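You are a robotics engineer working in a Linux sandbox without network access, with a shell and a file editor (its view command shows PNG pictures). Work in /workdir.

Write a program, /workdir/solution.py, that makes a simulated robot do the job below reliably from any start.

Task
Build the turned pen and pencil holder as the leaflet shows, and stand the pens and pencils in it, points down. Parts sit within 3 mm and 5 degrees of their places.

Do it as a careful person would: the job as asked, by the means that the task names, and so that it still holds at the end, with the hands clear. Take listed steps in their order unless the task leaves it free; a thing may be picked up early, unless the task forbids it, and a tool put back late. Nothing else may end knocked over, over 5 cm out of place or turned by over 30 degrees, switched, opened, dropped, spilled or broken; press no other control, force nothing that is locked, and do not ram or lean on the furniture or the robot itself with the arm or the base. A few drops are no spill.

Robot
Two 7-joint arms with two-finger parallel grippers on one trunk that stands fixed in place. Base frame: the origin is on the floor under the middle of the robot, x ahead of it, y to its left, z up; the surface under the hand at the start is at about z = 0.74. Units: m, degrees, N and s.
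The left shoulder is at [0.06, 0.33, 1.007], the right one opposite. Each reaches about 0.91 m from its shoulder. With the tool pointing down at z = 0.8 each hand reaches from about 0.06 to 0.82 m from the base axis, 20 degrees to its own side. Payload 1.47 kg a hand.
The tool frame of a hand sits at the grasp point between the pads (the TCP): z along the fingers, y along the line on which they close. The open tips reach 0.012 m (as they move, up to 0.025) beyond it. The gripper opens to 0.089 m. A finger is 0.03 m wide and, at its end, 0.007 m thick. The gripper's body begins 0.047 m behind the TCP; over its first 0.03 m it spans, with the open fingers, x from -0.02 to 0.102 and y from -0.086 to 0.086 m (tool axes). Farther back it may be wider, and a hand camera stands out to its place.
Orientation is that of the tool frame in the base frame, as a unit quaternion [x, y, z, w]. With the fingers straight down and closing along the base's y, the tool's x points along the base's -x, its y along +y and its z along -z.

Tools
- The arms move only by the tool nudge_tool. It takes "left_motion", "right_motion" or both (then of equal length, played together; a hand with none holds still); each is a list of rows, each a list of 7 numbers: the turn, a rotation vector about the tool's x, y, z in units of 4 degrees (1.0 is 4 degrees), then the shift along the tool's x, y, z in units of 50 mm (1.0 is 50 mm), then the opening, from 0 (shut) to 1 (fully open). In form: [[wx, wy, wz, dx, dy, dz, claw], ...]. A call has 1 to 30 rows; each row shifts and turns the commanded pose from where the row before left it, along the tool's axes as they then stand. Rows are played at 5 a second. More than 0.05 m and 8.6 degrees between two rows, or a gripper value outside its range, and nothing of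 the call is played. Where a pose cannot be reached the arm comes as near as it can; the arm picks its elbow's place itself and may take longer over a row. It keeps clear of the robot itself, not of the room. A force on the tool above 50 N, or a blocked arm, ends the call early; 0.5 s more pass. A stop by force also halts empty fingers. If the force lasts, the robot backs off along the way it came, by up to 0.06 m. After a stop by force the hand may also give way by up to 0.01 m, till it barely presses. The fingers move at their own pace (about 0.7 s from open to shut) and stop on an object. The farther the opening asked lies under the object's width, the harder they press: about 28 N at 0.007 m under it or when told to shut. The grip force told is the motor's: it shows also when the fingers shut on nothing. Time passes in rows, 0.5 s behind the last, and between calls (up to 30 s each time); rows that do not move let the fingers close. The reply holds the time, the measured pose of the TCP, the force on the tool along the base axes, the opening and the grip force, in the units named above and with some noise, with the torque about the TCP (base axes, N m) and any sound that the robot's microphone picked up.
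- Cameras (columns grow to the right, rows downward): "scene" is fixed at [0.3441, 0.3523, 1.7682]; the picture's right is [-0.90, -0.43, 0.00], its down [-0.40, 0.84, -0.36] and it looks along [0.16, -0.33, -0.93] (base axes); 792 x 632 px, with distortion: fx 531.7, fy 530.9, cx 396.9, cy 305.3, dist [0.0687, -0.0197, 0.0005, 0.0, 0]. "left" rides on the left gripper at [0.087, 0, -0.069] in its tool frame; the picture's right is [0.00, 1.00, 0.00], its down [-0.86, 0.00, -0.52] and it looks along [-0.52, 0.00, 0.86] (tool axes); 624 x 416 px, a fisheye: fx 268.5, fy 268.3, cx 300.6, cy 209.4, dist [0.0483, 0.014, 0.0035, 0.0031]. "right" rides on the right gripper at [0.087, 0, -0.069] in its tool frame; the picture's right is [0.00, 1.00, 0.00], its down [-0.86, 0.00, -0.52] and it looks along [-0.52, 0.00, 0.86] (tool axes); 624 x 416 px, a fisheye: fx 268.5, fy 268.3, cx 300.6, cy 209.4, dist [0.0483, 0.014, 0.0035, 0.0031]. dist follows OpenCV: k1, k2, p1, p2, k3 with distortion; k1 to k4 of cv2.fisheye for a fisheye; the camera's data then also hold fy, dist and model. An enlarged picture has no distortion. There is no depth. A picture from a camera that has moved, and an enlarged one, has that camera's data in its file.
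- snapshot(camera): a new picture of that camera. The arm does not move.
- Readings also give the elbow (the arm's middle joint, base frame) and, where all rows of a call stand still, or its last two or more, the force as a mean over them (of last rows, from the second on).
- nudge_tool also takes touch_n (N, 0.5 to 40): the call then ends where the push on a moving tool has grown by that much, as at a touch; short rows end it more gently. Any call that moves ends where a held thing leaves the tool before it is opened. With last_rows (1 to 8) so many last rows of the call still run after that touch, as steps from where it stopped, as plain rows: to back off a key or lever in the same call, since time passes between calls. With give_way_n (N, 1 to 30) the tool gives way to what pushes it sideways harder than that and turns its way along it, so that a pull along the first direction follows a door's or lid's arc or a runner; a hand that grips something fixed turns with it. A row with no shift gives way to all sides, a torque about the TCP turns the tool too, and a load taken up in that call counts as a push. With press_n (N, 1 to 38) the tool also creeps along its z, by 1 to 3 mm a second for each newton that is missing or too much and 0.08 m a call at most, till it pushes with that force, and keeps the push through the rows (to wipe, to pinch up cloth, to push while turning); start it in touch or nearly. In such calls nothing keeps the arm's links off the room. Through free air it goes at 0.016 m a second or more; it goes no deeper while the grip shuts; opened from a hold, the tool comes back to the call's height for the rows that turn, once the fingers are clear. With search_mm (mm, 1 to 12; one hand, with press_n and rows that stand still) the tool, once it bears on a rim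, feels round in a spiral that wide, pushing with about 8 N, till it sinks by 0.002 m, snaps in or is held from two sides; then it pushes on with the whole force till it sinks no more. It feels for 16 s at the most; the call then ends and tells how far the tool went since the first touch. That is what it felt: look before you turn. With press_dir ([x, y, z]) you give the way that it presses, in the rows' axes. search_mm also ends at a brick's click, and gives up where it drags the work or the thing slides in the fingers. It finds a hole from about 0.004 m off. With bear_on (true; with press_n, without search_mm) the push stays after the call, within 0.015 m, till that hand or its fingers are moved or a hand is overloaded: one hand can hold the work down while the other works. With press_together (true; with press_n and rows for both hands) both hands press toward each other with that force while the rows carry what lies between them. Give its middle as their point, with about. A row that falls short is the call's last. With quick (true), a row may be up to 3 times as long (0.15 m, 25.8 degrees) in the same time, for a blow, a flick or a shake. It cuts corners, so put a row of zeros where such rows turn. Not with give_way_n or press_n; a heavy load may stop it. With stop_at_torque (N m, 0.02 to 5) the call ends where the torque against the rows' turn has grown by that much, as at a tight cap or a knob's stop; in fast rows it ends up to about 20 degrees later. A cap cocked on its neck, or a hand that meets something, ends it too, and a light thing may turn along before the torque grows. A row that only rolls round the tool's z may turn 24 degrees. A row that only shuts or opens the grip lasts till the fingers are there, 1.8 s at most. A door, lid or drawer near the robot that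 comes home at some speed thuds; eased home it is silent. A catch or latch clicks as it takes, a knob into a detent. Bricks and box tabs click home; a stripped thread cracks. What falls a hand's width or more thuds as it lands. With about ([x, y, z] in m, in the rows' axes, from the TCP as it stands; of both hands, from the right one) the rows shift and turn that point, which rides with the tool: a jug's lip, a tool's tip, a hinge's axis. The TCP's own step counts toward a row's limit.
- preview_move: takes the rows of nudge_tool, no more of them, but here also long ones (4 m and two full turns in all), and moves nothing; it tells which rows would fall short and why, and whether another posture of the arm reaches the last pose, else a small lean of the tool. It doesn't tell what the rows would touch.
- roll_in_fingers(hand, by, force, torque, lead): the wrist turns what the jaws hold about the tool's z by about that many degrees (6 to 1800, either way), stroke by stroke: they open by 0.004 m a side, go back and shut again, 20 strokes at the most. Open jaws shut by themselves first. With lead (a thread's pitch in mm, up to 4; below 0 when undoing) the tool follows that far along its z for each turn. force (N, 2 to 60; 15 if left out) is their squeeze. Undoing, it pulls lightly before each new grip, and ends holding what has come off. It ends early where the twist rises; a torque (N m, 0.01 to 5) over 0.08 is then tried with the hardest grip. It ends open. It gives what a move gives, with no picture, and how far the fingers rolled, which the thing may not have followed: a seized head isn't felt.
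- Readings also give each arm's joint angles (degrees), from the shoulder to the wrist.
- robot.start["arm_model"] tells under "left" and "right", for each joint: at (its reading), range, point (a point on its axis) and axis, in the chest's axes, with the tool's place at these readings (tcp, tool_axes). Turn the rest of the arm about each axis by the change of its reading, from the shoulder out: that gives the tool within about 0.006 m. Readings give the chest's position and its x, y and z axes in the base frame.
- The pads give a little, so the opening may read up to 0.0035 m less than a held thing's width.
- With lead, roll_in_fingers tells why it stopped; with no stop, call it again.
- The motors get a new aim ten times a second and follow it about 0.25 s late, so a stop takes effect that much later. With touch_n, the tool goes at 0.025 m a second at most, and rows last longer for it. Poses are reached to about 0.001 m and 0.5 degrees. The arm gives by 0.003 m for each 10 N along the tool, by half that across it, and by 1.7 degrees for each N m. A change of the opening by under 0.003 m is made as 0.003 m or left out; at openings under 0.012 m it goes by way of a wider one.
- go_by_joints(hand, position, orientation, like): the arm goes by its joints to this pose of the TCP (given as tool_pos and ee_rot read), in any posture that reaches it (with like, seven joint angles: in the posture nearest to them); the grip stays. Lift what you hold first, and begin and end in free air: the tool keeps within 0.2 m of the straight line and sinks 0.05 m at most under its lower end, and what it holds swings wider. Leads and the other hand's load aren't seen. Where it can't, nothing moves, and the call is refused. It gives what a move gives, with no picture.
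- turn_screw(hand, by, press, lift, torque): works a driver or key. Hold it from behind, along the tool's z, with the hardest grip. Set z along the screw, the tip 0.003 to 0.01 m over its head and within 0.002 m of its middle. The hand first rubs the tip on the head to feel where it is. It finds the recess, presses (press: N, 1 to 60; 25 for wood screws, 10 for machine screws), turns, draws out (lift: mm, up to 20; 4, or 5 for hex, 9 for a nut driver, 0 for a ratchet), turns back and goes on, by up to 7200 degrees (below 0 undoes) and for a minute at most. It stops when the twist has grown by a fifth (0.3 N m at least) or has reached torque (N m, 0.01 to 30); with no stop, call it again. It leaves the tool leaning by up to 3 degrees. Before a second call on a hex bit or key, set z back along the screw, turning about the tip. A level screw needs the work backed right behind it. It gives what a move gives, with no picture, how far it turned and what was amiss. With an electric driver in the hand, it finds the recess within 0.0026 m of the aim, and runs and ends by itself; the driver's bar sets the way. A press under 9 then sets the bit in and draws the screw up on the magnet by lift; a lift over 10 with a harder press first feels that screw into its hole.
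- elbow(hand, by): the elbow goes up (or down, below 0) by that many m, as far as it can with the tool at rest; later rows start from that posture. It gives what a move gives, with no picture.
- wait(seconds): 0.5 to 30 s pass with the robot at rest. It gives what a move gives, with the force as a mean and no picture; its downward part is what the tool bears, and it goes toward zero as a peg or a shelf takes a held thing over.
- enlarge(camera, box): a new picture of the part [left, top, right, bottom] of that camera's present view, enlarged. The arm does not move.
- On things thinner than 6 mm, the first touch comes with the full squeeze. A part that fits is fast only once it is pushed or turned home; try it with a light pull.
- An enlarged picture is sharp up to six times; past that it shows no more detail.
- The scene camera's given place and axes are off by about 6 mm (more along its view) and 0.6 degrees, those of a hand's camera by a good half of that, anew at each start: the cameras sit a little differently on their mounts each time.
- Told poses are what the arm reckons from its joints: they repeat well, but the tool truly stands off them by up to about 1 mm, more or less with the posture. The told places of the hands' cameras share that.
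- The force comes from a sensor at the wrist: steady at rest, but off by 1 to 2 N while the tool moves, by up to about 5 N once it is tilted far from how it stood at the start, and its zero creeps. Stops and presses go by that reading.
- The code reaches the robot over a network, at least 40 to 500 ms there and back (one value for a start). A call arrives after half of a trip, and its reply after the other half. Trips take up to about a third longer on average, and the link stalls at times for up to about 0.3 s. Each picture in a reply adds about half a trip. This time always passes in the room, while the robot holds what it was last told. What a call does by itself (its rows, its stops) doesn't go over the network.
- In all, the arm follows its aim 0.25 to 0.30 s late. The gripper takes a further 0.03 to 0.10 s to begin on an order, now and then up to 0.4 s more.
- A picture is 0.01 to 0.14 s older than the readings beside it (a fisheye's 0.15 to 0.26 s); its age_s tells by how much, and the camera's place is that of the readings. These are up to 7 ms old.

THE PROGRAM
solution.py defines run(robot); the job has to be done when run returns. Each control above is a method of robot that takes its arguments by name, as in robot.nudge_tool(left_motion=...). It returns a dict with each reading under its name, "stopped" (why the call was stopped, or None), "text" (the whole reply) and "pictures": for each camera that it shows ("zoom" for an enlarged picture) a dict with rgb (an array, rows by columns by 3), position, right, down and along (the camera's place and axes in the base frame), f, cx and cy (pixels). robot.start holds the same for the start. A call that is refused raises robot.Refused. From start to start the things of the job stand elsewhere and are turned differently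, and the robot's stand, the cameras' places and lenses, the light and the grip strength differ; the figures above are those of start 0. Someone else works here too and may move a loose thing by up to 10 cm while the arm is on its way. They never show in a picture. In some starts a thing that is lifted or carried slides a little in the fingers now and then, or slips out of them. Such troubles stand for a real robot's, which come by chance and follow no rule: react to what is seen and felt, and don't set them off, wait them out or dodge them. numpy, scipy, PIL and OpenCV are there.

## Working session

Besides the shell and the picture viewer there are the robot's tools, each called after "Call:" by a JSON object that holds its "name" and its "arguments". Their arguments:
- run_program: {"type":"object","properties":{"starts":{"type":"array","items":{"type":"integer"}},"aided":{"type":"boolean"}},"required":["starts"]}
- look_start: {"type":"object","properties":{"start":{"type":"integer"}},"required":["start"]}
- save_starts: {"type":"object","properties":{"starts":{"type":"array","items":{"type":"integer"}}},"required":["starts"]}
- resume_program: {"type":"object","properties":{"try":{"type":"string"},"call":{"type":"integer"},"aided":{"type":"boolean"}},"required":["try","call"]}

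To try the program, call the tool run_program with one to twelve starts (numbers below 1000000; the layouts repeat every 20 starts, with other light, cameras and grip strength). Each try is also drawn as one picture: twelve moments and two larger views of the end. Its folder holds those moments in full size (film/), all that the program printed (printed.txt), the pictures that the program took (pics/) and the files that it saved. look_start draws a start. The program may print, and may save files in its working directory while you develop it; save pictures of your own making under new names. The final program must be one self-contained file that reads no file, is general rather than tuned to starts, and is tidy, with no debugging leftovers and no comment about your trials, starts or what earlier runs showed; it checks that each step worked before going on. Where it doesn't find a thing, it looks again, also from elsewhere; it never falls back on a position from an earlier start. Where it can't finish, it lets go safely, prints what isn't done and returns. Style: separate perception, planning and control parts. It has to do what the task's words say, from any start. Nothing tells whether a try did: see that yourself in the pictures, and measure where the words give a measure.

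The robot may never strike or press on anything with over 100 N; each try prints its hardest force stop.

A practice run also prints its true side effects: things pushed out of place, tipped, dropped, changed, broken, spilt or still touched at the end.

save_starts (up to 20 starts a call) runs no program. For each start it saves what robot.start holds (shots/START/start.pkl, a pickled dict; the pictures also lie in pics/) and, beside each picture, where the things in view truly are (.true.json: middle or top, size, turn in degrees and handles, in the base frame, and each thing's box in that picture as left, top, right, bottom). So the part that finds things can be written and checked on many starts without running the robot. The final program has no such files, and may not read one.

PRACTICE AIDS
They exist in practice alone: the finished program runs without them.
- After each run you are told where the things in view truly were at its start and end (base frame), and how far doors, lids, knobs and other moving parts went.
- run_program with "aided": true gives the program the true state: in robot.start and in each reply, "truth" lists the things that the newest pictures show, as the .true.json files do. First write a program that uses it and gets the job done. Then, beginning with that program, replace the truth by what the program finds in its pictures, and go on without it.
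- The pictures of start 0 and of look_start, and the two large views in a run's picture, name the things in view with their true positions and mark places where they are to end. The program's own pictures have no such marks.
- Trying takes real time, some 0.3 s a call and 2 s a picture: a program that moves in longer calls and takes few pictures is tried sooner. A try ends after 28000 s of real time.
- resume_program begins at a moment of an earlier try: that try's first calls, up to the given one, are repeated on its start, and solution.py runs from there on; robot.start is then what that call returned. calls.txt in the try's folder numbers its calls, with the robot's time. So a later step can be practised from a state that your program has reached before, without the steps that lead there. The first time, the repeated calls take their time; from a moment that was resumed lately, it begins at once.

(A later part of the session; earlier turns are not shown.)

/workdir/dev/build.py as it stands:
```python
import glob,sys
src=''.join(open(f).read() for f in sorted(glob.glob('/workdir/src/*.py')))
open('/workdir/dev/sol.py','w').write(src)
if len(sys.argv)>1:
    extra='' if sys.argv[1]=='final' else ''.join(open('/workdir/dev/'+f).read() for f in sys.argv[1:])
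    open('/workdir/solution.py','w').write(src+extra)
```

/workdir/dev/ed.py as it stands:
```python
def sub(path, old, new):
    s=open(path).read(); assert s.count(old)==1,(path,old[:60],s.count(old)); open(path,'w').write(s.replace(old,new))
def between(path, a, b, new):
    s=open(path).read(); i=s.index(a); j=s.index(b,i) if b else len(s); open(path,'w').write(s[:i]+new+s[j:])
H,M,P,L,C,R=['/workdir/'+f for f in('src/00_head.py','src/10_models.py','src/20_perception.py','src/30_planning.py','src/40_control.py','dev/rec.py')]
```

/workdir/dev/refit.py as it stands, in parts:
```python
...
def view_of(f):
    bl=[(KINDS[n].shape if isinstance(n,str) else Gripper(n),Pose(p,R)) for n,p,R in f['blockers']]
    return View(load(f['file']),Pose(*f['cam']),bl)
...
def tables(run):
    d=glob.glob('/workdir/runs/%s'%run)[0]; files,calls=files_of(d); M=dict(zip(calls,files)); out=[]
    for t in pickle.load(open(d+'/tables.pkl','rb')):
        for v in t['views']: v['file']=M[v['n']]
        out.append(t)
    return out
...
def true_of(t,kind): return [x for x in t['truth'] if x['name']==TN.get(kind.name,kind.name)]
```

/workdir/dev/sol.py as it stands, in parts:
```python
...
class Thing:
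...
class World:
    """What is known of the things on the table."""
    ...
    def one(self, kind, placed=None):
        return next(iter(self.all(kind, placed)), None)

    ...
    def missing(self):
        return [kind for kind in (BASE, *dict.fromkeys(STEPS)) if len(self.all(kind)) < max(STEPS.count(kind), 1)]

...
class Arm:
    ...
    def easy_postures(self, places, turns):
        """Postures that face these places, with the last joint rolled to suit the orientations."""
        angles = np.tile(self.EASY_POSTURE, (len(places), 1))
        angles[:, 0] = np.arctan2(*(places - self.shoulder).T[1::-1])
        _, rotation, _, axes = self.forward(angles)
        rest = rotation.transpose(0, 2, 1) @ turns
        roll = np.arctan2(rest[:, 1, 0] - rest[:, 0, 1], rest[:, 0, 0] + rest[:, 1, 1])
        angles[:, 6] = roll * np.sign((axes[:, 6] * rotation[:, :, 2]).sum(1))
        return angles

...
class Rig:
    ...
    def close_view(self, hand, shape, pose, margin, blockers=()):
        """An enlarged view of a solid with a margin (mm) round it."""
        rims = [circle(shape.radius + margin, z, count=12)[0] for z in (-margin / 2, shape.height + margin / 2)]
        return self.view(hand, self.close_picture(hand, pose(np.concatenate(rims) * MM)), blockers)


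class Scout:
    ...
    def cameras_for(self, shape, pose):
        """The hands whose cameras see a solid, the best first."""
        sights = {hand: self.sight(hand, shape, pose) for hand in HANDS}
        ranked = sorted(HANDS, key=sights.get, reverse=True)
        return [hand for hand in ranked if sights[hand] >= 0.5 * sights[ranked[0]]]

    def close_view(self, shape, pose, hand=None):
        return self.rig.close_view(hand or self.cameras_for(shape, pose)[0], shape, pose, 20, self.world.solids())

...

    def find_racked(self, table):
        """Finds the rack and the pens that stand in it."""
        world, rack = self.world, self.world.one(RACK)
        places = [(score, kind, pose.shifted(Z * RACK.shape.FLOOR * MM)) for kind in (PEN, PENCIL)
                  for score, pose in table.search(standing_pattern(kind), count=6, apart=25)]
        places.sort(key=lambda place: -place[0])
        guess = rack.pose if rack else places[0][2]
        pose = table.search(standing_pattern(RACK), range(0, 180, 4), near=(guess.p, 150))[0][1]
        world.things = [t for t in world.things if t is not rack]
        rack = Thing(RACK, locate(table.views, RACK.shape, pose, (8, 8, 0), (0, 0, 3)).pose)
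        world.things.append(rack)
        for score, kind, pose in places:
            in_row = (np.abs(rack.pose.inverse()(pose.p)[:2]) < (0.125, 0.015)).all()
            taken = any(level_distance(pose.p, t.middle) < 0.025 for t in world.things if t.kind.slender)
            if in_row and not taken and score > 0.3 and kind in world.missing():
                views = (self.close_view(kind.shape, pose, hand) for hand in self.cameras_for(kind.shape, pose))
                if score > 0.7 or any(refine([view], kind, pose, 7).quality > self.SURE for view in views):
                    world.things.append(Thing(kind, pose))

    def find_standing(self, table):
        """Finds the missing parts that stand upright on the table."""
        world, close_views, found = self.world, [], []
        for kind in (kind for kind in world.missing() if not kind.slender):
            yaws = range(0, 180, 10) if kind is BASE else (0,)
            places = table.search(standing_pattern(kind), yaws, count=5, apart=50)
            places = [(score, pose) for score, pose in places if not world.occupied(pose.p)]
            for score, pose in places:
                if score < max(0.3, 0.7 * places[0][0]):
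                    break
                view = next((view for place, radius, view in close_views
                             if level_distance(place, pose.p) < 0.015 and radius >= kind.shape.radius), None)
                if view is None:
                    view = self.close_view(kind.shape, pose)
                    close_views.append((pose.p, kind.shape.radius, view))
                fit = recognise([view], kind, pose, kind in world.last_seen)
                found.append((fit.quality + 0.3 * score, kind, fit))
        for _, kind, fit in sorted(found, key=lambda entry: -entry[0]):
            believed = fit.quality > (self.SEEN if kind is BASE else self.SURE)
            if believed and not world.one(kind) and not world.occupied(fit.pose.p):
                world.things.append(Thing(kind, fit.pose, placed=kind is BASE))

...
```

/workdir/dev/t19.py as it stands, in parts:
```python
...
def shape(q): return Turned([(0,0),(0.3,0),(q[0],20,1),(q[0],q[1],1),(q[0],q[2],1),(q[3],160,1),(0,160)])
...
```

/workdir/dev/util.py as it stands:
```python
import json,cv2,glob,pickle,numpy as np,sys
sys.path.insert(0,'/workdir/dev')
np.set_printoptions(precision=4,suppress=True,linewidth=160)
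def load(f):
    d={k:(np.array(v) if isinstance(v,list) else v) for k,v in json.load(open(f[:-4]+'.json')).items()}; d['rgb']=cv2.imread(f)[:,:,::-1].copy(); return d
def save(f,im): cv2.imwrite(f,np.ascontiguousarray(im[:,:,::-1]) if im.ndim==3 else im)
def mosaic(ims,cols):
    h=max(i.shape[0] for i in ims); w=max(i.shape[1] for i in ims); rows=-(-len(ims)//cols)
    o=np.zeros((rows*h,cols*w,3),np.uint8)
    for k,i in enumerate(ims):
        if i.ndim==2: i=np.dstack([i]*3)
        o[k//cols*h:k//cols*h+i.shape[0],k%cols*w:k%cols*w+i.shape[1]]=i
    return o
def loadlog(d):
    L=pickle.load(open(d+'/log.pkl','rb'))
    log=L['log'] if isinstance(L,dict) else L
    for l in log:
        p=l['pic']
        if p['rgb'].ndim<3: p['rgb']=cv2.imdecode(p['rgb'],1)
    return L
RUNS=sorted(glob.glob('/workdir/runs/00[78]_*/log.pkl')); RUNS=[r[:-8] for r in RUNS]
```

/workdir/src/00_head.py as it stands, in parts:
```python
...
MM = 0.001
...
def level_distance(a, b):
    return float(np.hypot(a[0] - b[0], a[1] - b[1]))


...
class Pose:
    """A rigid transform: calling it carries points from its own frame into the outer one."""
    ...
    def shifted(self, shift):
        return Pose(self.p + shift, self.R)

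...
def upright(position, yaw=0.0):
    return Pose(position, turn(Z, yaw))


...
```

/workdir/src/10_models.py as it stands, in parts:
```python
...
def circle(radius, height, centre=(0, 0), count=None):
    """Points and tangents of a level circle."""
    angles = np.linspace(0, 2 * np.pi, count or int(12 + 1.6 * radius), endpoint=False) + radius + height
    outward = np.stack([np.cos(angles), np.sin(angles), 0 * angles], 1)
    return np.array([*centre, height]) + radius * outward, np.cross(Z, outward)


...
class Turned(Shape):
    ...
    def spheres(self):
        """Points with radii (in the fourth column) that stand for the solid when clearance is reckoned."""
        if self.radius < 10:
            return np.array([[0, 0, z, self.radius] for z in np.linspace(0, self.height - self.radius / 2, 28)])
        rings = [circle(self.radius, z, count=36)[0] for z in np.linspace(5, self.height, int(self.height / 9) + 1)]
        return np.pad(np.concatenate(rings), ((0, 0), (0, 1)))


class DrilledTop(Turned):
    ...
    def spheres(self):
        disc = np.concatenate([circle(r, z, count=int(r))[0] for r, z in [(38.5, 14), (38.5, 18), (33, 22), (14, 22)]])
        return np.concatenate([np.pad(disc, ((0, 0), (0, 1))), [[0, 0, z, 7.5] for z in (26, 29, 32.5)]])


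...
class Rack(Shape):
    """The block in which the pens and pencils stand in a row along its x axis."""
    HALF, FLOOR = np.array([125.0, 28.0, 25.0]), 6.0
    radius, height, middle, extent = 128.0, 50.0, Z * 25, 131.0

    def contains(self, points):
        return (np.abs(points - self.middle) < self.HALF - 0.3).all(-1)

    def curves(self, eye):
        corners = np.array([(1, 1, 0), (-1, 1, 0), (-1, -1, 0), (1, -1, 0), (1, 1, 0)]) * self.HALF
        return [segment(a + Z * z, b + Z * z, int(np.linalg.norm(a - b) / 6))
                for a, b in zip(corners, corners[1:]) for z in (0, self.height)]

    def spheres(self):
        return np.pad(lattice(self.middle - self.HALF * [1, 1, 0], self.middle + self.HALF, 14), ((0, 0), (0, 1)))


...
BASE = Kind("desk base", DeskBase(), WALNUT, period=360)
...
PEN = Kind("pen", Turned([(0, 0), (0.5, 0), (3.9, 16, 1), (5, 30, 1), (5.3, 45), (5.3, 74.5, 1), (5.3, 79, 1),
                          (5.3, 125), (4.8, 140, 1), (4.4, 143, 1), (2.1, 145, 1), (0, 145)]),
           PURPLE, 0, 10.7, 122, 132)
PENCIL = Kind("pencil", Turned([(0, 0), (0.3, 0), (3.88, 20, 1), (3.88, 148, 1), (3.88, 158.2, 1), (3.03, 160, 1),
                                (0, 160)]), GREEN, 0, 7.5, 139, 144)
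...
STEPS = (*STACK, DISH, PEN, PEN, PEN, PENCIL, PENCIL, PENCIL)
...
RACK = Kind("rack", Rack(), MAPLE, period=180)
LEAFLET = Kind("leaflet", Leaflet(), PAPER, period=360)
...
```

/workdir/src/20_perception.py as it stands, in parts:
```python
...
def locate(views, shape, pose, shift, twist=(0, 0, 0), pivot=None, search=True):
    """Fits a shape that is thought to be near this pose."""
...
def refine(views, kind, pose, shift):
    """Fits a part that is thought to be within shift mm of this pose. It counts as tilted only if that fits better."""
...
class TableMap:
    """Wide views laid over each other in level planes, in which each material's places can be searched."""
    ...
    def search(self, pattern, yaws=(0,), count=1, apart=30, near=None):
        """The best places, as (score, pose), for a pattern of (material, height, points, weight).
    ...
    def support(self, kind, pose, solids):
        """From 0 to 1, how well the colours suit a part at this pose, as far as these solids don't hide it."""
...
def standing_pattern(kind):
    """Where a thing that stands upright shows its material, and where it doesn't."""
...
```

View /workdir/dev/a.png

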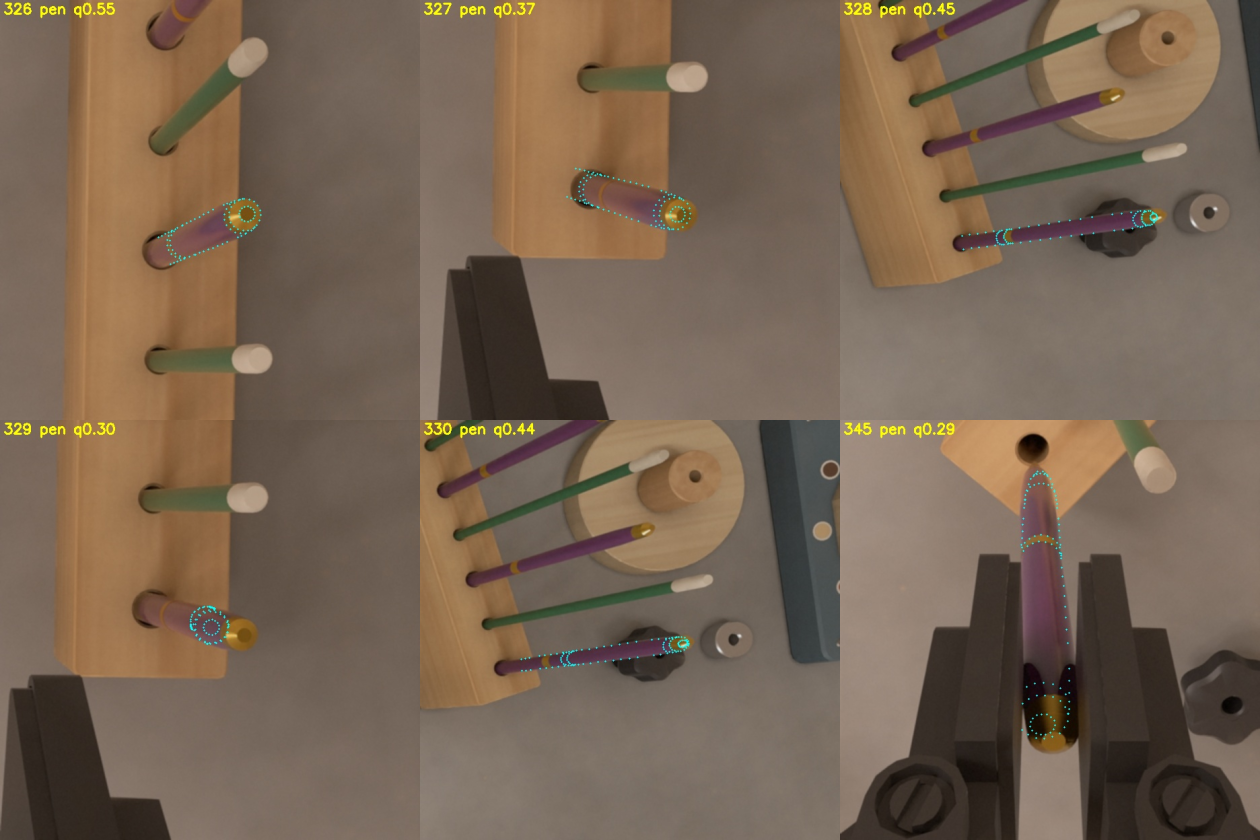

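```bash
cd /workdir; cat dev/stock.py dev/both.sh; ls runs | sed 's/_start.*//' | sort | uniq -c | tr '\n' ' '; df -h /workdir | tail -1
```

```text
# offline replay of take_stock on recorded pictures
from refit import *
import time, sol
class FakeRig:
    def __init__(s,wides,zooms):
        s.w=dict(zip(HANDS,wides[-2:])); s.z=zooms; s.lenses={h:v.lens for h,v in s.w.items()}; s.miss=0
    def eye(s,h): return s.w[h].pose
    def tool(s,h): return s.w[h].blockers[0][1]
    def opening(s,h): return s.w[h].blockers[0][0].half*2
    def close_view(s,h,shape,pose,margin,blockers=()):
        pts=pose(np.concatenate([circle(shape.radius+3,z,count=12)[0] for z in (0,shape.height)])*MM); best=None
        for f in s.z:
            if np.linalg.norm(f['cam'][0]-s.eye(h).p)<.01:
                pic=f.setdefault('pic',None) or load(f['file']); f['pic']=pic; L=Lens(pic); u=L.project(Pose(*f['cam']).inverse()(pts))
                sc=((u>0)&(u<L.size)).all(1).mean()+L.focal[0]*1e-5
                if best is None or sc>best[0]: best=(sc,f)
        if best is None or best[0]<.8:
            s.miss+=1; return View(s.w[h].pic,s.eye(h),[s.w[h].blockers[0],*blockers])
        return View(best[1]['pic'],Pose(*best[1]['cam']),[s.w[h].blockers[0],*blockers])
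def cases(pattern):
    for d in sorted(glob.glob('/workdir/runs/'+pattern)):
        run=d.split('/')[-1]
        try: Ts=tables(run); F=records(run)
        except Exception as e: continue
        seen=set()
        for t in Ts[1:]:
            fallen=[x for k in dict.fromkeys(STEPS) for x in true_of(t,k) if x['tilt']>8 or (not k.slender and x['foot_top_z'][0]>TABLE+.003 and not any(n==k.name and pl for n,_,_,pl in t['things']))]
            key=(tuple(sorted(tuple(np.round(x['centre'],2)) for x in fallen)),len(t['views']))
            if not fallen or key in seen: continue
            seen.add(key); yield run,t,[f for f in {f['n']:f for f in F}.values() if t['n']<f['n']<t['n']+22]
def setup(t,zooms):
    wides=[view_of(v) for v in t['views']]
    for v,r in zip(wides,t['views']): v.pic=load(r['file'])
    w=World(); w.things=[Thing(KINDS[n],Pose(p,R),pl) for n,p,R,pl in t['things']]
    for k in dict.fromkeys(STEPS):
        for x in true_of(t,k):
            if x['tilt']>8: w.last_seen[k]=np.array(x['centre'])+[.04,.04,0]
    return w,Scout(FakeRig(wides,zooms),w),wides
def judge(t,w):
    out=[]
    for k in dict.fromkeys(STEPS):
        T=list(true_of(t,k)); mine=w.all(k)
        for th in sorted(mine,key=lambda th:min([np.linalg.norm(th.middle-x['centre']) for x in T],default=9)):
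            x=min(T,key=lambda x:np.linalg.norm(th.middle-x['centre']),default=None); e=np.linalg.norm(th.middle-x['centre'])/MM if x else 999
            if e>25:
                if len(true_of(t,k))==STEPS.count(k) or not th.placed and not th.stands: out.append(('PHANTOM',k.name,'%.2f,%.2f,%.2f lean%.0f'%(*th.middle,th.pose.lean)))
                continue
            T.remove(x)
            if x['tilt']>8 or e>8: out.append(('ok' if e<5 and abs(th.pose.lean-x['tilt'])<4 else 'fair' if e<9 and abs(th.pose.lean-x['tilt'])<8 else 'BAD',k.name,'%.0fmm %.0f/%d'%(e,th.pose.lean,x['tilt'])))
        out+=[('MISSED',k.name,'%.2f,%.2f,%.2f t%d'%(*x['centre'],x['tilt'])) for x in T]
    return out
if __name__=='__main__':
    from collections import Counter
    C=Counter(); part,parts=map(int,sys.argv[1].split('/')); only=[int(a) for a in sys.argv[3:]]
    for i,(run,t,zooms) in enumerate(cases(sys.argv[2])):
        if i%parts!=part or (only and t['n'] not in only): continue
        w,S,wides=setup(t,zooms); t0=time.time(); S.take_stock(wides); J=judge(t,w); C.update((j[0],j[1].startswith('pen')) for j in J)
        print(run,t['n'],len(wides),'; '.join(' '.join(j) for j in J),'%.0fs'%(time.time()-t0),'nozoom' if S.rig.miss else '',flush=True)
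    print(sorted(C.items()))
#!/bin/bash
# usage: both.sh TAG script args...   (runs the two halves in parallel)
tag=$1; s=$2; shift 2; cd /workdir
OMP_NUM_THREADS=1 OPENBLAS_NUM_THREADS=1 python3 dev/$s 0/2 "$@" > /tmp/$tag.0 2>&1 &
OMP_NUM_THREADS=1 OPENBLAS_NUM_THREADS=1 python3 dev/$s 1/2 "$@" > /tmp/$tag.1 2>&1; wait; sort /tmp/$tag.0 /tmp/$tag.1 > /tmp/$tag.txt
      1 002       1 003       1 004       1 005       1 006       1 007      12 008       1 009       1 010       1 011       1 012       8 013       1 014       2 015       3 016       4 017      12 018       1 021       8 022       3 023       4 024       1 025      10 026 /dev/vda        252G  8.3G   73G  11% /
```

```bash
cd /workdir/dev && python3 - <<'E'
from ed import *
sub(L,'''        angles[:, 0] = np.arctan2(*(places - self.shoulder).T[1::-1])
''','''        angles[:, 0] = np.arctan2(*(places - self.shoulder).T[1::-1]) * np.sign(self.axes[0, 2])
''')
E
cd /workdir; python3 dev/build.py; cat dev/refit.py; cat > dev/t40.py <<'E'
# colour evidence at the rack's holes
from refit import *
part,parts=map(int,sys.argv[1].split('/'))
i=0
for d in sorted(glob.glob('/workdir/runs/'+sys.argv[2])):
    run=d.split('/')[-1]
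    try: Ts=tables(run)
    except Exception as e: continue
    for t in Ts[:6]:
        i+=1
        if i%parts!=part: continue
        wides=[view_of(v) for v in t['views']]; table=TableMap(wides)
        places=[(score,kind,pose.shifted(Z*6*MM)) for kind in (PEN,PENCIL) for score,pose in table.search(standing_pattern(kind),count=6,apart=25)]
        places.sort(key=lambda p:-p[0])
        old=[Pose(p,R) for n,p,R,pl in t['things'] if n=='rack']
        pose=table.search(standing_pattern(RACK),range(0,180,4),near=((old[0] if old else places[0][2]).p,150))[0][1]
        rack=locate(table.views,RACK.shape,pose,(8,8,0),(0,0,3)).pose
        for x in range(-100,101,40):
            slot=upright(rack(np.array([x,0,6])*MM))
            for k in (PEN,PENCIL):
                T=[y for y in true_of(t,k) if level_distance(y['centre'],slot.p)<.012 and y['tilt']<10 and y['centre'][2]<.835]
                sc=max([s for s,kk,p in places if kk is k and level_distance(p.p,slot.p)<.012],default=0)
                sup=table.support(k,slot,[(RACK.shape,rack)])
                print(run,t['n'],len(true_of(t,k)),x,k.name,int(bool(T)),'%.2f %.2f'%(sc,sup),'%.1f'%(level_distance(T[0]['centre'],slot.p)/MM if T else -1),flush=True)
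E
timeout 560 dev/both.sh t40 t40.py '02[2-6]*'; wc -l /tmp/t40.txt; head -5 /tmp/t40.txt
```

```text
import sys,glob; sys.path.insert(0,'/workdir/dev')
from util import *
from sol import *
KINDS={k.name:k for k in (BASE,*STEPS,RACK,LEAFLET)}
def records(run):
    d=glob.glob('/workdir/runs/%s*'%run)[0]; out=[]
    calls=[int(l.split()[0]) for l in open(d+'/calls.txt') if l.split()[-1] in('enlarge','snapshot')]
    files=[x for x in sorted(glob.glob(d+'/pics/*.png'),key=lambda x:int(x.split('/')[-1].split('_')[0])) if '/000_' not in x]
    assert len(calls)==len(files),(len(calls),len(files))
    M=dict(zip(calls,files))
    for f in pickle.load(open(d+'/fits.pkl','rb')):
        f['file']=M[f['n']]; out.append(f)
    return out
def view_of(f):
    bl=[(KINDS[n].shape if isinstance(n,str) else Gripper(n),Pose(p,R)) for n,p,R in f['blockers']]
    return View(load(f['file']),Pose(*f['cam']),bl)
def overlay(v,shape,pose,k=1):
    im=np.clip(255*(v.rgb/255)**0.75,0,255).astype(np.uint8); im=cv2.resize(im,None,fx=k,fy=k,interpolation=cv2.INTER_CUBIC)
    for u in v.project(shape.edges(pose,v.pose.p,v.blockers)[0]):
        if np.abs(u).max()<3000: cv2.circle(im,(int(round((u[0]+.5)*k-.5)),int(round((u[1]+.5)*k-.5))),1,(0,255,255),-1)
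    return im
def files_of(d):
    calls=[int(l.split()[0]) for l in open(d+'/calls.txt') if l.split()[-1] in('enlarge','snapshot')]
    files=[x for x in sorted(glob.glob(d+'/pics/*.png'),key=lambda x:int(x.split('/')[-1].split('_')[0])) if '/000_' not in x]
    assert len(calls)==len(files),(len(calls),len(files))
    return files,calls
def tables(run):
    d=glob.glob('/workdir/runs/%s'%run)[0]; files,calls=files_of(d); M=dict(zip(calls,files)); out=[]
    for t in pickle.load(open(d+'/tables.pkl','rb')):
        for v in t['views']: v['file']=M[v['n']]
        out.append(t)
    return out
TN={'pen':'turned pen','pencil':'green pencil','rack':'drying block'}
def true_of(t,kind): return [x for x in t['truth'] if x['name']==TN.get(kind.name,kind.name)]
900 /tmp/t40.txt
022_start41 26 3 -100 pen 1 0.60 0.60 1.4
022_start41 26 3 -100 pencil 0 0.00 0.01 -1.0
022_start41 26 3 -20 pen 1 0.64 0.56 2.6
022_start41 26 3 -20 pencil 0 0.00 0.01 -1.0
022_start41 26 3 -60 pen 0 0.00 0.00 -1.0
```

```bash
cd /workdir; python3 - <<'E'
import numpy as np
R=[l.split() for l in open('/tmp/t40.txt')]
for k in ('pen','pencil'):
    for pres in '10':
        A=np.array([[float(x) for x in r[6:9]] for r in R if r[4]==k and r[5]==pres])
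        print(k,pres,len(A),'score',np.percentile(A[:,0],[0,2,10,50,90,98,100]).round(2),'support',np.percentile(A[:,1],[0,2,10,50,90,98,100]).round(2),'off',np.percentile(A[:,2],[50,90,100]).round(1))
for r in R:
    if (r[5]=='1' and min(float(r[6]),float(r[7]))<.45) or (r[5]=='0' and max(float(r[6]),float(r[7]))>.15): print(*r)
E
```

```text
pen 1 189 score [0.46 0.51 0.54 0.65 0.75 0.85 0.9 ] support [0.28 0.44 0.5  0.59 0.71 0.77 0.8 ] off [2.3 3.3 4.6]
pen 0 261 score [0.   0.   0.   0.   0.   0.25 0.36] support [0.   0.   0.   0.   0.01 0.08 0.14] off [-1. -1. -1.]
pencil 1 216 score [0.54 0.56 0.6  0.76 0.84 0.88 0.91] support [0.31 0.34 0.43 0.54 0.69 0.72 0.74] off [2.1 3.2 4.5]
pencil 0 234 score [0. 0. 0. 0. 0. 0. 0.] support [0.   0.   0.   0.01 0.02 0.13 0.15] off [-1. -1. -1.]
022_start41 26 3 -60 pencil 1 0.59 0.43 2.5
022_start41 26 3 20 pencil 1 0.73 0.37 2.8
022_start53 26 3 -20 pencil 1 0.62 0.44 2.1
022_start58 239 3 -60 pencil 1 0.65 0.42 1.8
022_start60 26 3 20 pen 0 0.36 0.00 -1.0
023_start63 111 3 -60 pencil 1 0.71 0.37 3.4
023_start63 111 3 20 pencil 1 0.71 0.43 2.1
023_start63 273 3 -60 pencil 1 0.71 0.33 3.8
023_start63 310 3 -60 pencil 1 0.75 0.35 3.3
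023_start63 388 3 -60 pencil 1 0.69 0.34 3.7
023_start65 174 3 -60 pencil 1 0.59 0.44 1.4
023_start65 350 3 -60 pencil 1 0.58 0.44 1.6
023_start65 74 3 -60 pencil 1 0.56 0.44 0.9
023_start67 334 3 60 pencil 1 0.64 0.44 3.0
024_start62 404 3 60 pen 1 0.64 0.28 3.2
024_start64 318 3 -100 pen 0 0.33 0.00 -1.0
024_start64 318 3 100 pen 1 0.61 0.34 4.6
024_start64 422 3 -100 pen 0 0.24 0.14 -1.0
024_start74 300 3 -60 pencil 1 0.62 0.42 1.9
024_start74 300 3 100 pen 0 0.25 0.02 -1.0
024_start74 300 3 20 pencil 1 0.84 0.38 2.5
024_start74 347 3 -100 pen 1 0.46 0.29 4.2
024_start74 347 3 -60 pencil 1 0.56 0.32 2.3
024_start74 347 3 100 pen 0 0.25 0.00 -1.0
024_start74 382 3 -100 pen 1 0.56 0.38 4.2
024_start74 382 3 -20 pen 0 0.25 0.00 -1.0
024_start74 382 3 100 pencil 1 0.80 0.42 2.7
024_start74 382 3 20 pen 0 0.30 0.05 -1.0
024_start74 465 3 -60 pencil 1 0.59 0.31 2.9
024_start74 465 3 100 pen 0 0.24 0.00 -1.0
024_start74 465 3 100 pencil 1 0.82 0.43 2.9
024_start74 509 3 -20 pen 0 0.27 0.00 -1.0
024_start74 509 3 -60 pen 0 0.25 0.00 -1.0
024_start74 509 3 -60 pencil 1 0.57 0.33 2.5
025_start66 26 3 -60 pencil 1 0.54 0.44 2.7
026_start69 26 3 -60 pencil 1 0.59 0.38 3.6
026_start69 26 3 20 pen 0 0.32 0.00 -1.0
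026_start69 26 3 20 pencil 1 0.76 0.44 2.4
026_start70 26 3 60 pencil 1 0.73 0.40 3.3
026_start71 252 3 60 pencil 1 0.61 0.42 2.4
026_start71 320 3 -20 pencil 1 0.76 0.43 1.4
026_start71 320 3 60 pencil 1 0.60 0.37 2.7
026_start76 26 3 -20 pencil 1 0.59 0.43 0.6
026_start76 26 3 60 pencil 1 0.57 0.42 1.0
026_start78 105 3 -60 pencil 1 0.67 0.37 1.7
026_start78 105 3 20 pencil 1 0.69 0.44 2.5
026_start78 26 3 -60 pencil 1 0.65 0.39 1.1
026_start78 26 3 20 pencil 1 0.70 0.43 2.3
```

```bash
cd /workdir/dev && python3 - <<'E'
from ed import *
sub(M,'''    HALF, FLOOR = np.array([125.0, 28.0, 25.0]), 6.0
''','''    HALF, FLOOR, HOLES = np.array([125.0, 28.0, 25.0]), 6.0, range(-100, 101, 40)
''')
between(C,'''    def find_racked(self, table):''','''    def find_standing(self, table):''','''    def find_racked(self, table):
        """Finds the rack and the pens that stand in it. Where their colours leave a doubt, it looks closely."""
        world, rack = self.world, self.world.one(RACK)
        places = [(score, kind, pose) for kind in (PEN, PENCIL)
                  for score, pose in table.search(standing_pattern(kind), count=6, apart=25)]
        places.sort(key=lambda place: -place[0])
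        guess = rack.pose if rack else places[0][2]
        pose = table.search(standing_pattern(RACK), range(0, 180, 4), near=(guess.p, 150))[0][1]
        world.things = [t for t in world.things if t is not rack]
        rack = Thing(RACK, locate(table.views, RACK.shape, pose, (8, 8, 0), (0, 0, 3)).pose)
        world.things.append(rack)
        holes = [upright(rack.pose(np.array([x, 0, RACK.shape.FLOOR]) * MM)) for x in RACK.shape.HOLES]
        for score, kind, pose in places:
            hole = next((hole for hole in holes if level_distance(hole.p, pose.p) < 0.015), None)
            if hole and score > 0.3 and kind in world.missing():
                colour = score + table.support(kind, hole, [(RACK.shape, rack.pose)])
                views = (self.close_view(kind.shape, hole, hand) for hand in self.cameras_for(kind.shape, hole))
                if colour > 0.65 or any(refine([view], kind, hole, 7).quality > self.SURE for view in views):
                    world.things.append(Thing(kind, hole))
                    holes.remove(hole)

''')
E
cd /workdir; python3 dev/build.py; cat dev/t33.py; cat dev/t29.py | head -50
```

```text
# Monte Carlo of the planner: next part dropped somewhere (upright / upside down / pen lying)
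from t18 import *
rng=np.random.default_rng(int(sys.argv[1])); N=int(sys.argv[2]); bad=0; tot=0
for k in map(int,sys.argv[3:]):
    s=pickle.load(open(f'shots/{k}/start.pkl','rb')); out=[]; t0=time.time()
    for trial in range(N):
        w=world_of(k); P=Planner(s,w); n=rng.integers(0,7) if trial%3 else rng.integers(7,13)
        for kind in STEPS[:n]:
            th=min(w.all(kind,False),key=lambda t:t.pose.p[0]); S=w.seats(kind); th.pose,th.placed=S[rng.integers(len(S))],True
        kind=STEPS[n]; th=min(w.all(kind,False),key=lambda t:t.pose.p[0]); o=th.pose.p.copy(); seat=w.seats(kind)[0].p
        lean=90 if kind.slender else 180 if rng.random()<.6 and kind is not TOP else 0
        for _ in range(500):
            mid=o+(seat-o)*rng.random()+rng.normal(size=3)*.05
            th.pose=tipped(kind.shape,mid,rng.uniform(0,360),lean); th.pose=th.pose.shifted(Z*(TABLE+kind.shape.depth(th.pose)-th.pose.p[2])); pts=th.pose(kind.shape.spheres()[:,:3]*MM)
            if np.linalg.norm(pts[:,None,:2]-w.spheres(th)[:,:2],axis=2).min()>(.006 if kind.slender else .003) and not any(level_distance(t.middle,th.middle)<.07 for t in w.things if t is not th and not t.kind.slender and not kind.slender) and not any(t.kind.shape.contains(t.pose.inverse()(pts)/MM).any() for t in w.things if t is not th): break
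        o='%s%d@%.2f,%.2f:'%(kind.name[:4],lean,*th.middle[:2]); ok=False; state=[(t.kind.name,t.pose.p,t.pose.R,t.placed) for t in w.things]
        for _ in range(7):
            r=P.plan(th) or P.make_way(th); o+=('' if r is None or r.thing is th else r.thing.kind.name[:4]+'-')+show(r)+'>'
            if r is None: break
            if r.purpose!=MOVE: ok=r.thing is th; break
            t=r.thing; t.pose=P.settings(r.hand,t,[r.grip],r.targets)[0].tool@r.grip.pose
            if 60<t.pose.lean<80 and not t.kind.slender: t.pose=upright([*t.middle[:2],TABLE])
        tot+=1; bad+=not ok
        if not ok: pickle.dump((k,state,w.things.index(th)),open('/tmp/bad_%d_%d.pkl'%(k,trial),'wb'))
        if not ok or o.count('>')>2: out.append(('' if ok else 'FAIL ')+o)
    print(k,*out,'%.0fs'%(time.time()-t0),flush=True)
print(bad,'of',tot)
import pickle,glob,numpy as np,re,sys
tot={}
for d in sorted(glob.glob('runs/%s_*/trace.txt'%sys.argv[1])):
    for l in open(d):
        m=re.match(r'\s+#(\d+) (?:locate|fit_load) (.*?) q ([\d.]+) n \d+ moved (\[.*?\]) lean ([\d.]+) turned ([\d.]+) TRUTH d=(\[.*?\]) tilt (\d+)',l)
        if m and m[2] not in('desk base','rack','leaflet'):
            mv=np.array(eval(m[4])); e=np.array(eval(m[7])); tot[m[2]]=tot.get(m[2],0)+1
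            if np.linalg.norm(mv)>3 or float(m[6])>1.5 or np.hypot(*e[:2])>2.2: print(d[5:-10],m[1],m[2][:6],m[3],mv.round(1).tolist(),'turn',m[6],'lean',m[5],'err',e.tolist(),m[8])
print(tot)
```

```bash
cd /workdir; export OMP_NUM_THREADS=1 OPENBLAS_NUM_THREADS=1; (timeout 550 python3 dev/t33.py 5 24 0 2 4 6 8 10 12 14 16 18 > /tmp/mc0.txt 2>&1 &); timeout 550 python3 dev/t33.py 6 24 1 3 5 7 9 11 13 15 17 19 > /tmp/mc1.txt 2>&1; sleep 15; cat /tmp/mc0.txt /tmp/mc1.txt | cut -c1-330; cat dev/t18.py
```

```text
0 pape180@0.69,-0.08:MOVEr5/0.0>MOVEl60/2.7>r20/1.1> 99s
2 67s
4 FAIL penc90@0.76,-0.30:None> FAIL pen90@0.71,-0.27:None> FAIL penc90@0.67,-0.26:None> FAIL pen90@0.70,-0.27:None> FAIL pen90@0.64,-0.21:None> 103s
6 70s
8 FAIL penc90@0.88,-0.36:None> 129s
1 waln180@0.69,0.17:MOVEl10/0.0>MOVEl60/2.0>l10/0.5> FAIL penc90@0.64,-0.16:None> 114s
3 tall180@0.74,0.03:MOVEl10/0.0>MOVEl60/1.8>l15/0.3> 71s
5 pape180@0.60,-0.17:MOVEr10/0.7>MOVEl60/3.0>l15/1.2> groo180@0.59,-0.20:MOVEr20/0.4>MOVEl60/1.7>r15/0.1> pape180@0.70,-0.28:MOVEr15/0.4>MOVEl60/3.0>l15/1.2> pape180@0.73,-0.27:MOVEr5/0.0>MOVEl60/3.0>l15/1.2> 154s
7 71s
9 95s
from util import *
from sol import *
import time
K={'desk base':BASE,'turned pen':PEN,'green pencil':PENCIL,**{k.name:k for k in STEPS}}
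def world_of(k):
    T={}
    for f in glob.glob(f'shots/{k}/pics/*true.json'):
        for t in json.load(open(f))['things']: T[t['name'],tuple(t['centre'])]=t
    w=World()
    for t in T.values():
        if t['name'] in K: w.things.append(Thing(K[t['name']],upright([*t['centre'][:2],t['foot_top_z'][0]],t['yaw']),t['name']=='desk base'))
    row=np.array(sorted([t.pose.p.tolist() for t in w.things if t.kind.slender])); w.things.append(Thing(RACK,upright([*row.mean(0)[:2],TABLE],heading(row[-1]-row[0]))))
    LF={0:(.801,.004),1:(.802,.065),2:(.857,.016),3:(.845,.031),4:(.801,-.031),5:(.855,-.045),6:(.797,.121),8:(.796,-.083),10:(.796,-.056),13:(.849,.145),14:(.85,.22),18:(.797,.021),19:(.824,.119)}
    if k in LF: w.things.append(Thing(LEAFLET,upright([*LF[k],TABLE])))
    return w
def show(r): return 'None' if r is None else '%s%s%.0f/%.1f'%('' if r.purpose==SEAT else r.purpose[:4].upper(),r.hand[0],180-r.station.tool.lean,r.cost)
if __name__=='__main__':
  for k in map(int,sys.argv[1:]):
    s=pickle.load(open(f'shots/{k}/start.pkl','rb')); w=world_of(k); P=Planner(s,w); out=[]; t0=time.time()
    for kind in STEPS:
        th=min(w.all(kind,False),key=lambda t:t.pose.p[0])
        for _ in range(8):
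            r=P.plan(th) or P.make_way(th); out.append('%s:'%(r.thing if r else th).kind.name[:4]+show(r))
            if r is None: break
            st=P.settings(r.hand,r.thing,[r.grip],r.targets)[0]; r.thing.pose=st.tool@r.grip.pose
            if r.purpose==HAND_OVER:
                r=P.take_over(th,r.hand,st.tool); out[-1]+='>'+show(r); th.pose=P.settings(r.hand,th,[r.grip],r.targets)[0].tool@r.grip.pose
            if r.purpose==SEAT:
                seat=w.nearest_seat(kind,th.pose)
                if kind.slender: out[-1]+='+%.0f'%((th.pose.p[2]-seat.p[2])/MM)
                th.pose,th.placed=seat,True; break
    print(k,*out,'%.0fs'%(time.time()-t0),flush=True)
```

```bash
cd /workdir; for r in 013 018 022 025 026; do for d in runs/${r}_*; do grep -H -E "SETBACK" $d/trace.txt | cut -c6-120; done; done; ls /tmp/bad_*.pkl; cat dev/t37.py | head -40
```

```text
013_start1/trace.txt:#106 SETBACK left the left hand was held up on its way
013_start1/trace.txt:#172 SETBACK left the left hand was held up on its way
013_start1/trace.txt:#346 SETBACK right the pencil has left the fingers
013_start2/trace.txt:#87 SETBACK left the left hand was held up on its way
013_start3/trace.txt:#40 SETBACK right the cup foot isn't where it was
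013_start4/trace.txt:#46 SETBACK right the fingers missed the cup foot
013_start4/trace.txt:#80 SETBACK right the cup foot has left the fingers
013_start4/trace.txt:#322 SETBACK right the pen has left the fingers
013_start4/trace.txt:#340 SETBACK right the pen isn't where it was
013_start4/trace.txt:#358 SETBACK right the pen isn't where it was
013_start5/trace.txt:#136 SETBACK right the right hand was held up on its way
013_start6/trace.txt:#176 SETBACK right the right hand was held up on its way
018_start41/trace.txt:#209 SETBACK the drilled top isn't where it was expected
018_start44/trace.txt:#196 SETBACK the grooved cup rim isn't where it was expected
018_start44/trace.txt:#234 SETBACK the grooved cup rim has slipped out of the fingers
018_start46/trace.txt:#240 SETBACK the drilled top has slipped out of the fingers
018_start46/trace.txt:#584 SETBACK the pencil doesn't go home
018_start46/trace.txt:#648 SETBACK the right hand was held up when lowering
018_start46/trace.txt:#697 SETBACK the fingers missed the pencil
018_start46/trace.txt:#726 SETBACK the pencil isn't where it was expected
018_start46/trace.txt:#798 SETBACK the pencil can't be set down as it is held
018_start46/trace.txt:#798 SETBACK the pencil can't be set down as it is held
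018_start46/trace.txt:#798 SETBACK the pencil can't be set down as it is held
018_start46/trace.txt:#798 SETBACK the pencil can't be set down as it is held
018_start46/trace.txt:#798 SETBACK the pencil can't be set down as it is held
018_start46/trace.txt:#871 SETBACK the fingers missed the pencil
018_start46/trace.txt:#1002 SETBACK the pencil doesn't go home
018_start46/trace.txt:#1002 SETBACK the pencil can't be set down as it is held
018_start46/trace.txt:#1002 SETBACK the pencil can't be set down as it is held
018_start46/trace.txt:#1002 SETBACK the pencil can't be set down as it is held
018_start46/trace.txt:#1002 SETBACK the pencil can't be set down as it is held
018_start50/trace.txt:#156 SETBACK the red band can't be set down as it is held
018_start50/trace.txt:#157 SETBACK the red band can't be set down as it is held
018_start50/trace.txt:#157 SETBACK the red band can't be set down as it is held
018_start50/trace.txt:#157 SETBACK the red band can't be set down as it is held
018_start50/trace.txt:#157 SETBACK the red band can't be set down as it is held
018_start50/trace.txt:#201 SETBACK the red band can't be set down as it is held
018_start50/trace.txt:#201 SETBACK the red band can't be set down as it is held
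018_start50/trace.txt:#201 SETBACK the red band can't be set down as it is held
018_start50/trace.txt:#201 SETBACK the red band can't be set down as it is held
018_start50/trace.txt:#201 SETBACK the red band can't be set down as it is held
018_start50/trace.txt:#247 SETBACK the red band can't be set down as it is held
018_start50/trace.txt:#248 SETBACK the red band can't be set down as it is held
018_start50/trace.txt:#248 SETBACK the red band can't be set down as it is held
018_start50/trace.txt:#248 SETBACK the red band can't be set down as it is held
018_start50/trace.txt:#248 SETBACK the red band can't be set down as it is held
018_start50/trace.txt:#291 SETBACK the red band can't be set down as it is held
018_start50/trace.txt:#291 SETBACK the red band can't be set down as it is held
018_start50/trace.txt:#291 SETBACK the red band can't be set down as it is held
018_start50/trace.txt:#291 SETBACK the red band can't be set down as it is held
018_start50/trace.txt:#291 SETBACK the red band can't be set down as it is held
018_start50/trace.txt:#337 SETBACK the red band can't be set down as it is held
018_start50/trace.txt:#337 SETBACK the red band can't be set down as it is held
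018_start50/trace.txt:#337 SETBACK the red band can't be set down as it is held
018_start50/trace.txt:#337 SETBACK the red band can't be set down as it is held
018_start50/trace.txt:#337 SETBACK the red band can't be set down as it is held
018_start50/trace.txt:#382 SETBACK the red band can't be set down as it is held
018_start50/trace.txt:#382 SETBACK the red band can't be set down as it is held
018_start50/trace.txt:#382 SETBACK the red band can't be set down as it is held
018_start50/trace.txt:#382 SETBACK the red band can't be set down as it is held
018_start50/trace.txt:#382 SETBACK the red band can't be set down as it is held
018_start50/trace.txt:#428 SETBACK the red band can't be set down as it is held
018_start50/trace.txt:#428 SETBACK the red band can't be set down as it is held
018_start50/trace.txt:#428 SETBACK the red band can't be set down as it is held
018_start50/trace.txt:#428 SETBACK the red band can't be set down as it is held
018_start50/trace.txt:#428 SETBACK the red band can't be set down as it is held
018_start50/trace.txt:#473 SETBACK the red band can't be set down as it is held
018_start50/trace.txt:#473 SETBACK the red band can't be set down as it is held
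018_start50/trace.txt:#473 SETBACK the red band can't be set down as it is held
018_start50/trace.txt:#473 SETBACK the red band can't be set down as it is held
018_start50/trace.txt:#473 SETBACK the red band can't be set down as it is held
018_start51/trace.txt:#47 SETBACK the cup foot isn't where it was expected
018_start54/trace.txt:#278 SETBACK the pencil can't be set down as it is held
018_start54/trace.txt:#349 SETBACK the pencil can't be set down as it is held
018_start54/trace.txt:#399 SETBACK the pencil can't be set down as it is held
018_start54/trace.txt:#470 SETBACK the pencil can't be set down as it is held
018_start54/trace.txt:#515 SETBACK the pencil can't be set down as it is held
018_start54/trace.txt:#565 SETBACK the pencil can't be set down as it is held
018_start54/trace.txt:#613 SETBACK the pencil can't be set down as it is held
018_start54/trace.txt:#662 SETBACK the pencil can't be set down as it is held
018_start54/trace.txt:#714 SETBACK the pencil can't be set down as it is held
018_start54/trace.txt:#764 SETBACK the pencil can't be set down as it is held
018_start55/trace.txt:#117 SETBACK the tall maple ring isn't where it was expected
022_start53/trace.txt:#109 SETBACK the tall maple ring isn't where it was expected
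022_start58/trace.txt:#222 SETBACK the drilled top isn't where it was expected
022_start61/trace.txt:#349 SETBACK the pen has slipped out of the fingers
026_start71/trace.txt:#235 SETBACK the drilled top has slipped out of the fingers
026_start71/trace.txt:#286 SETBACK go_by_joints was refused: it found no way there; nothing moved
026_start72/trace.txt:#85 SETBACK the walnut band isn't where it was expected
026_start73/trace.txt:#148 SETBACK the red band has slipped out of the fingers
026_start75/trace.txt:#305 SETBACK the pen isn't where it was expected
026_start75/trace.txt:#345 SETBACK the pen doesn't sit well in the fingers
026_start76/trace.txt:#468 SETBACK the pencil has slipped out of the fingers
026_start77/trace.txt:#129 SETBACK the tall maple ring has slipped out of the fingers
026_start78/trace.txt:#88 SETBACK the walnut band isn't where it was expected
026_start79/trace.txt:#231 SETBACK the drilled top isn't where it was expected
/tmp/bad_0_7.pkl
/tmp/bad_10_15.pkl
/tmp/bad_17_3.pkl
/tmp/bad_18_0.pkl
/tmp/bad_1_21.pkl
/tmp/bad_2_6.pkl
/tmp/bad_2_7.pkl
/tmp/bad_4_0.pkl
/tmp/bad_4_15.pkl
/tmp/bad_4_18.pkl
/tmp/bad_4_21.pkl
/tmp/bad_4_3.pkl
/tmp/bad_4_9.pkl
/tmp/bad_8_0.pkl
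/tmp/bad_8_12.pkl
/tmp/bad_8_5.pkl
# hover/grasp looks at lying pens: flat versus free fits
from stock import *
for d in sorted(glob.glob('/workdir/runs/0[12]*')):
    run=d.split('/')[-1]
    try: F=records(run)
    except Exception: continue
    for f in F:
        if f.get('tag')=='refine' and f['name'] in('pen','pencil') and Pose(*f['start']).lean>40:
            k=KINDS[f['name']]; p=Pose(*f['fit']); m=p(k.shape.middle*MM); x=min(true_of(f,k),key=lambda x:np.linalg.norm(m-x['centre']),default=None)
            if x is None or np.linalg.norm(m-x['centre'])>.025: continue
            v=view_of(f); flat=tipped(k.shape,[*x['centre'][:2],TABLE+k.shape.radius*MM],heading(-p.R[:,2]),90).shifted(np.array([.003,-.002,0]))
            a=locate([v],k.shape,flat,(10,10,0),(0,0,6)); b=locate([v],k.shape,flat,(10,10,8),(7,7,6)); e=lambda q:np.round((q(k.shape.middle*MM)-x['centre'])/MM,1)
            print(run[:3],run[-2:],f['n'],k.name,'t%d z%.0f'%(x['tilt'],(x['centre'][2]-TABLE)/MM),'old %.2f'%f['q'],e(p),'flat %.2f'%a.quality,e(a.pose),'free %+.2f'%(b.quality-a.quality))
```

```bash
cd /workdir; cat > dev/t41.py <<'E'
# top views of the planner's failing cases
from t18 import *
KINDS={k.name:k for k in (BASE,*STEPS,RACK,LEAFLET)}
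def case(f):
    k,state,i=pickle.load(open(f,'rb')); w=World(); w.things=[Thing(KINDS[n],Pose(p,R),pl) for n,p,R,pl in state]
    return k,w,w.things[i]
if __name__=='__main__':
    tiles=[]
    for f in sorted(glob.glob('/tmp/bad_*.pkl')):
        k,w,th=case(f); im=np.full((320,320,3),255,np.uint8); c=th.middle
        px=lambda p:(int(160-(p[1]-c[1])*700),int(160-(p[0]-c[0])*700))
        for t in w.things:
            for q in t.pose(t.kind.shape.spheres()[:,:3]*MM):
                col=(0,0,255) if t is th else (200,0,200) if t.kind.slender else (0,150,0) if t.placed else (90,90,90)
                cv2.circle(im,px(q),3 if t.kind.slender else 1,col,-1)
        cv2.circle(im,px(th.pose.p),6,(255,0,0),1)
        cv2.putText(im,'%s %s %.2f,%.2f'%(f[9:-4],th.kind.name[:6],*c[:2]),(3,15),0,.5,(0,0,0),1); cv2.rectangle(im,(0,0),(319,319),(0,0,0),1); tiles.append(im)
    while len(tiles)%4: tiles.append(0*tiles[0])
    cv2.imwrite('dev/a.png',np.vstack([np.hstack(tiles[i:i+4]) for i in range(0,len(tiles),4)]))
E
python3 dev/t41.py
```

```text
(no output)
```

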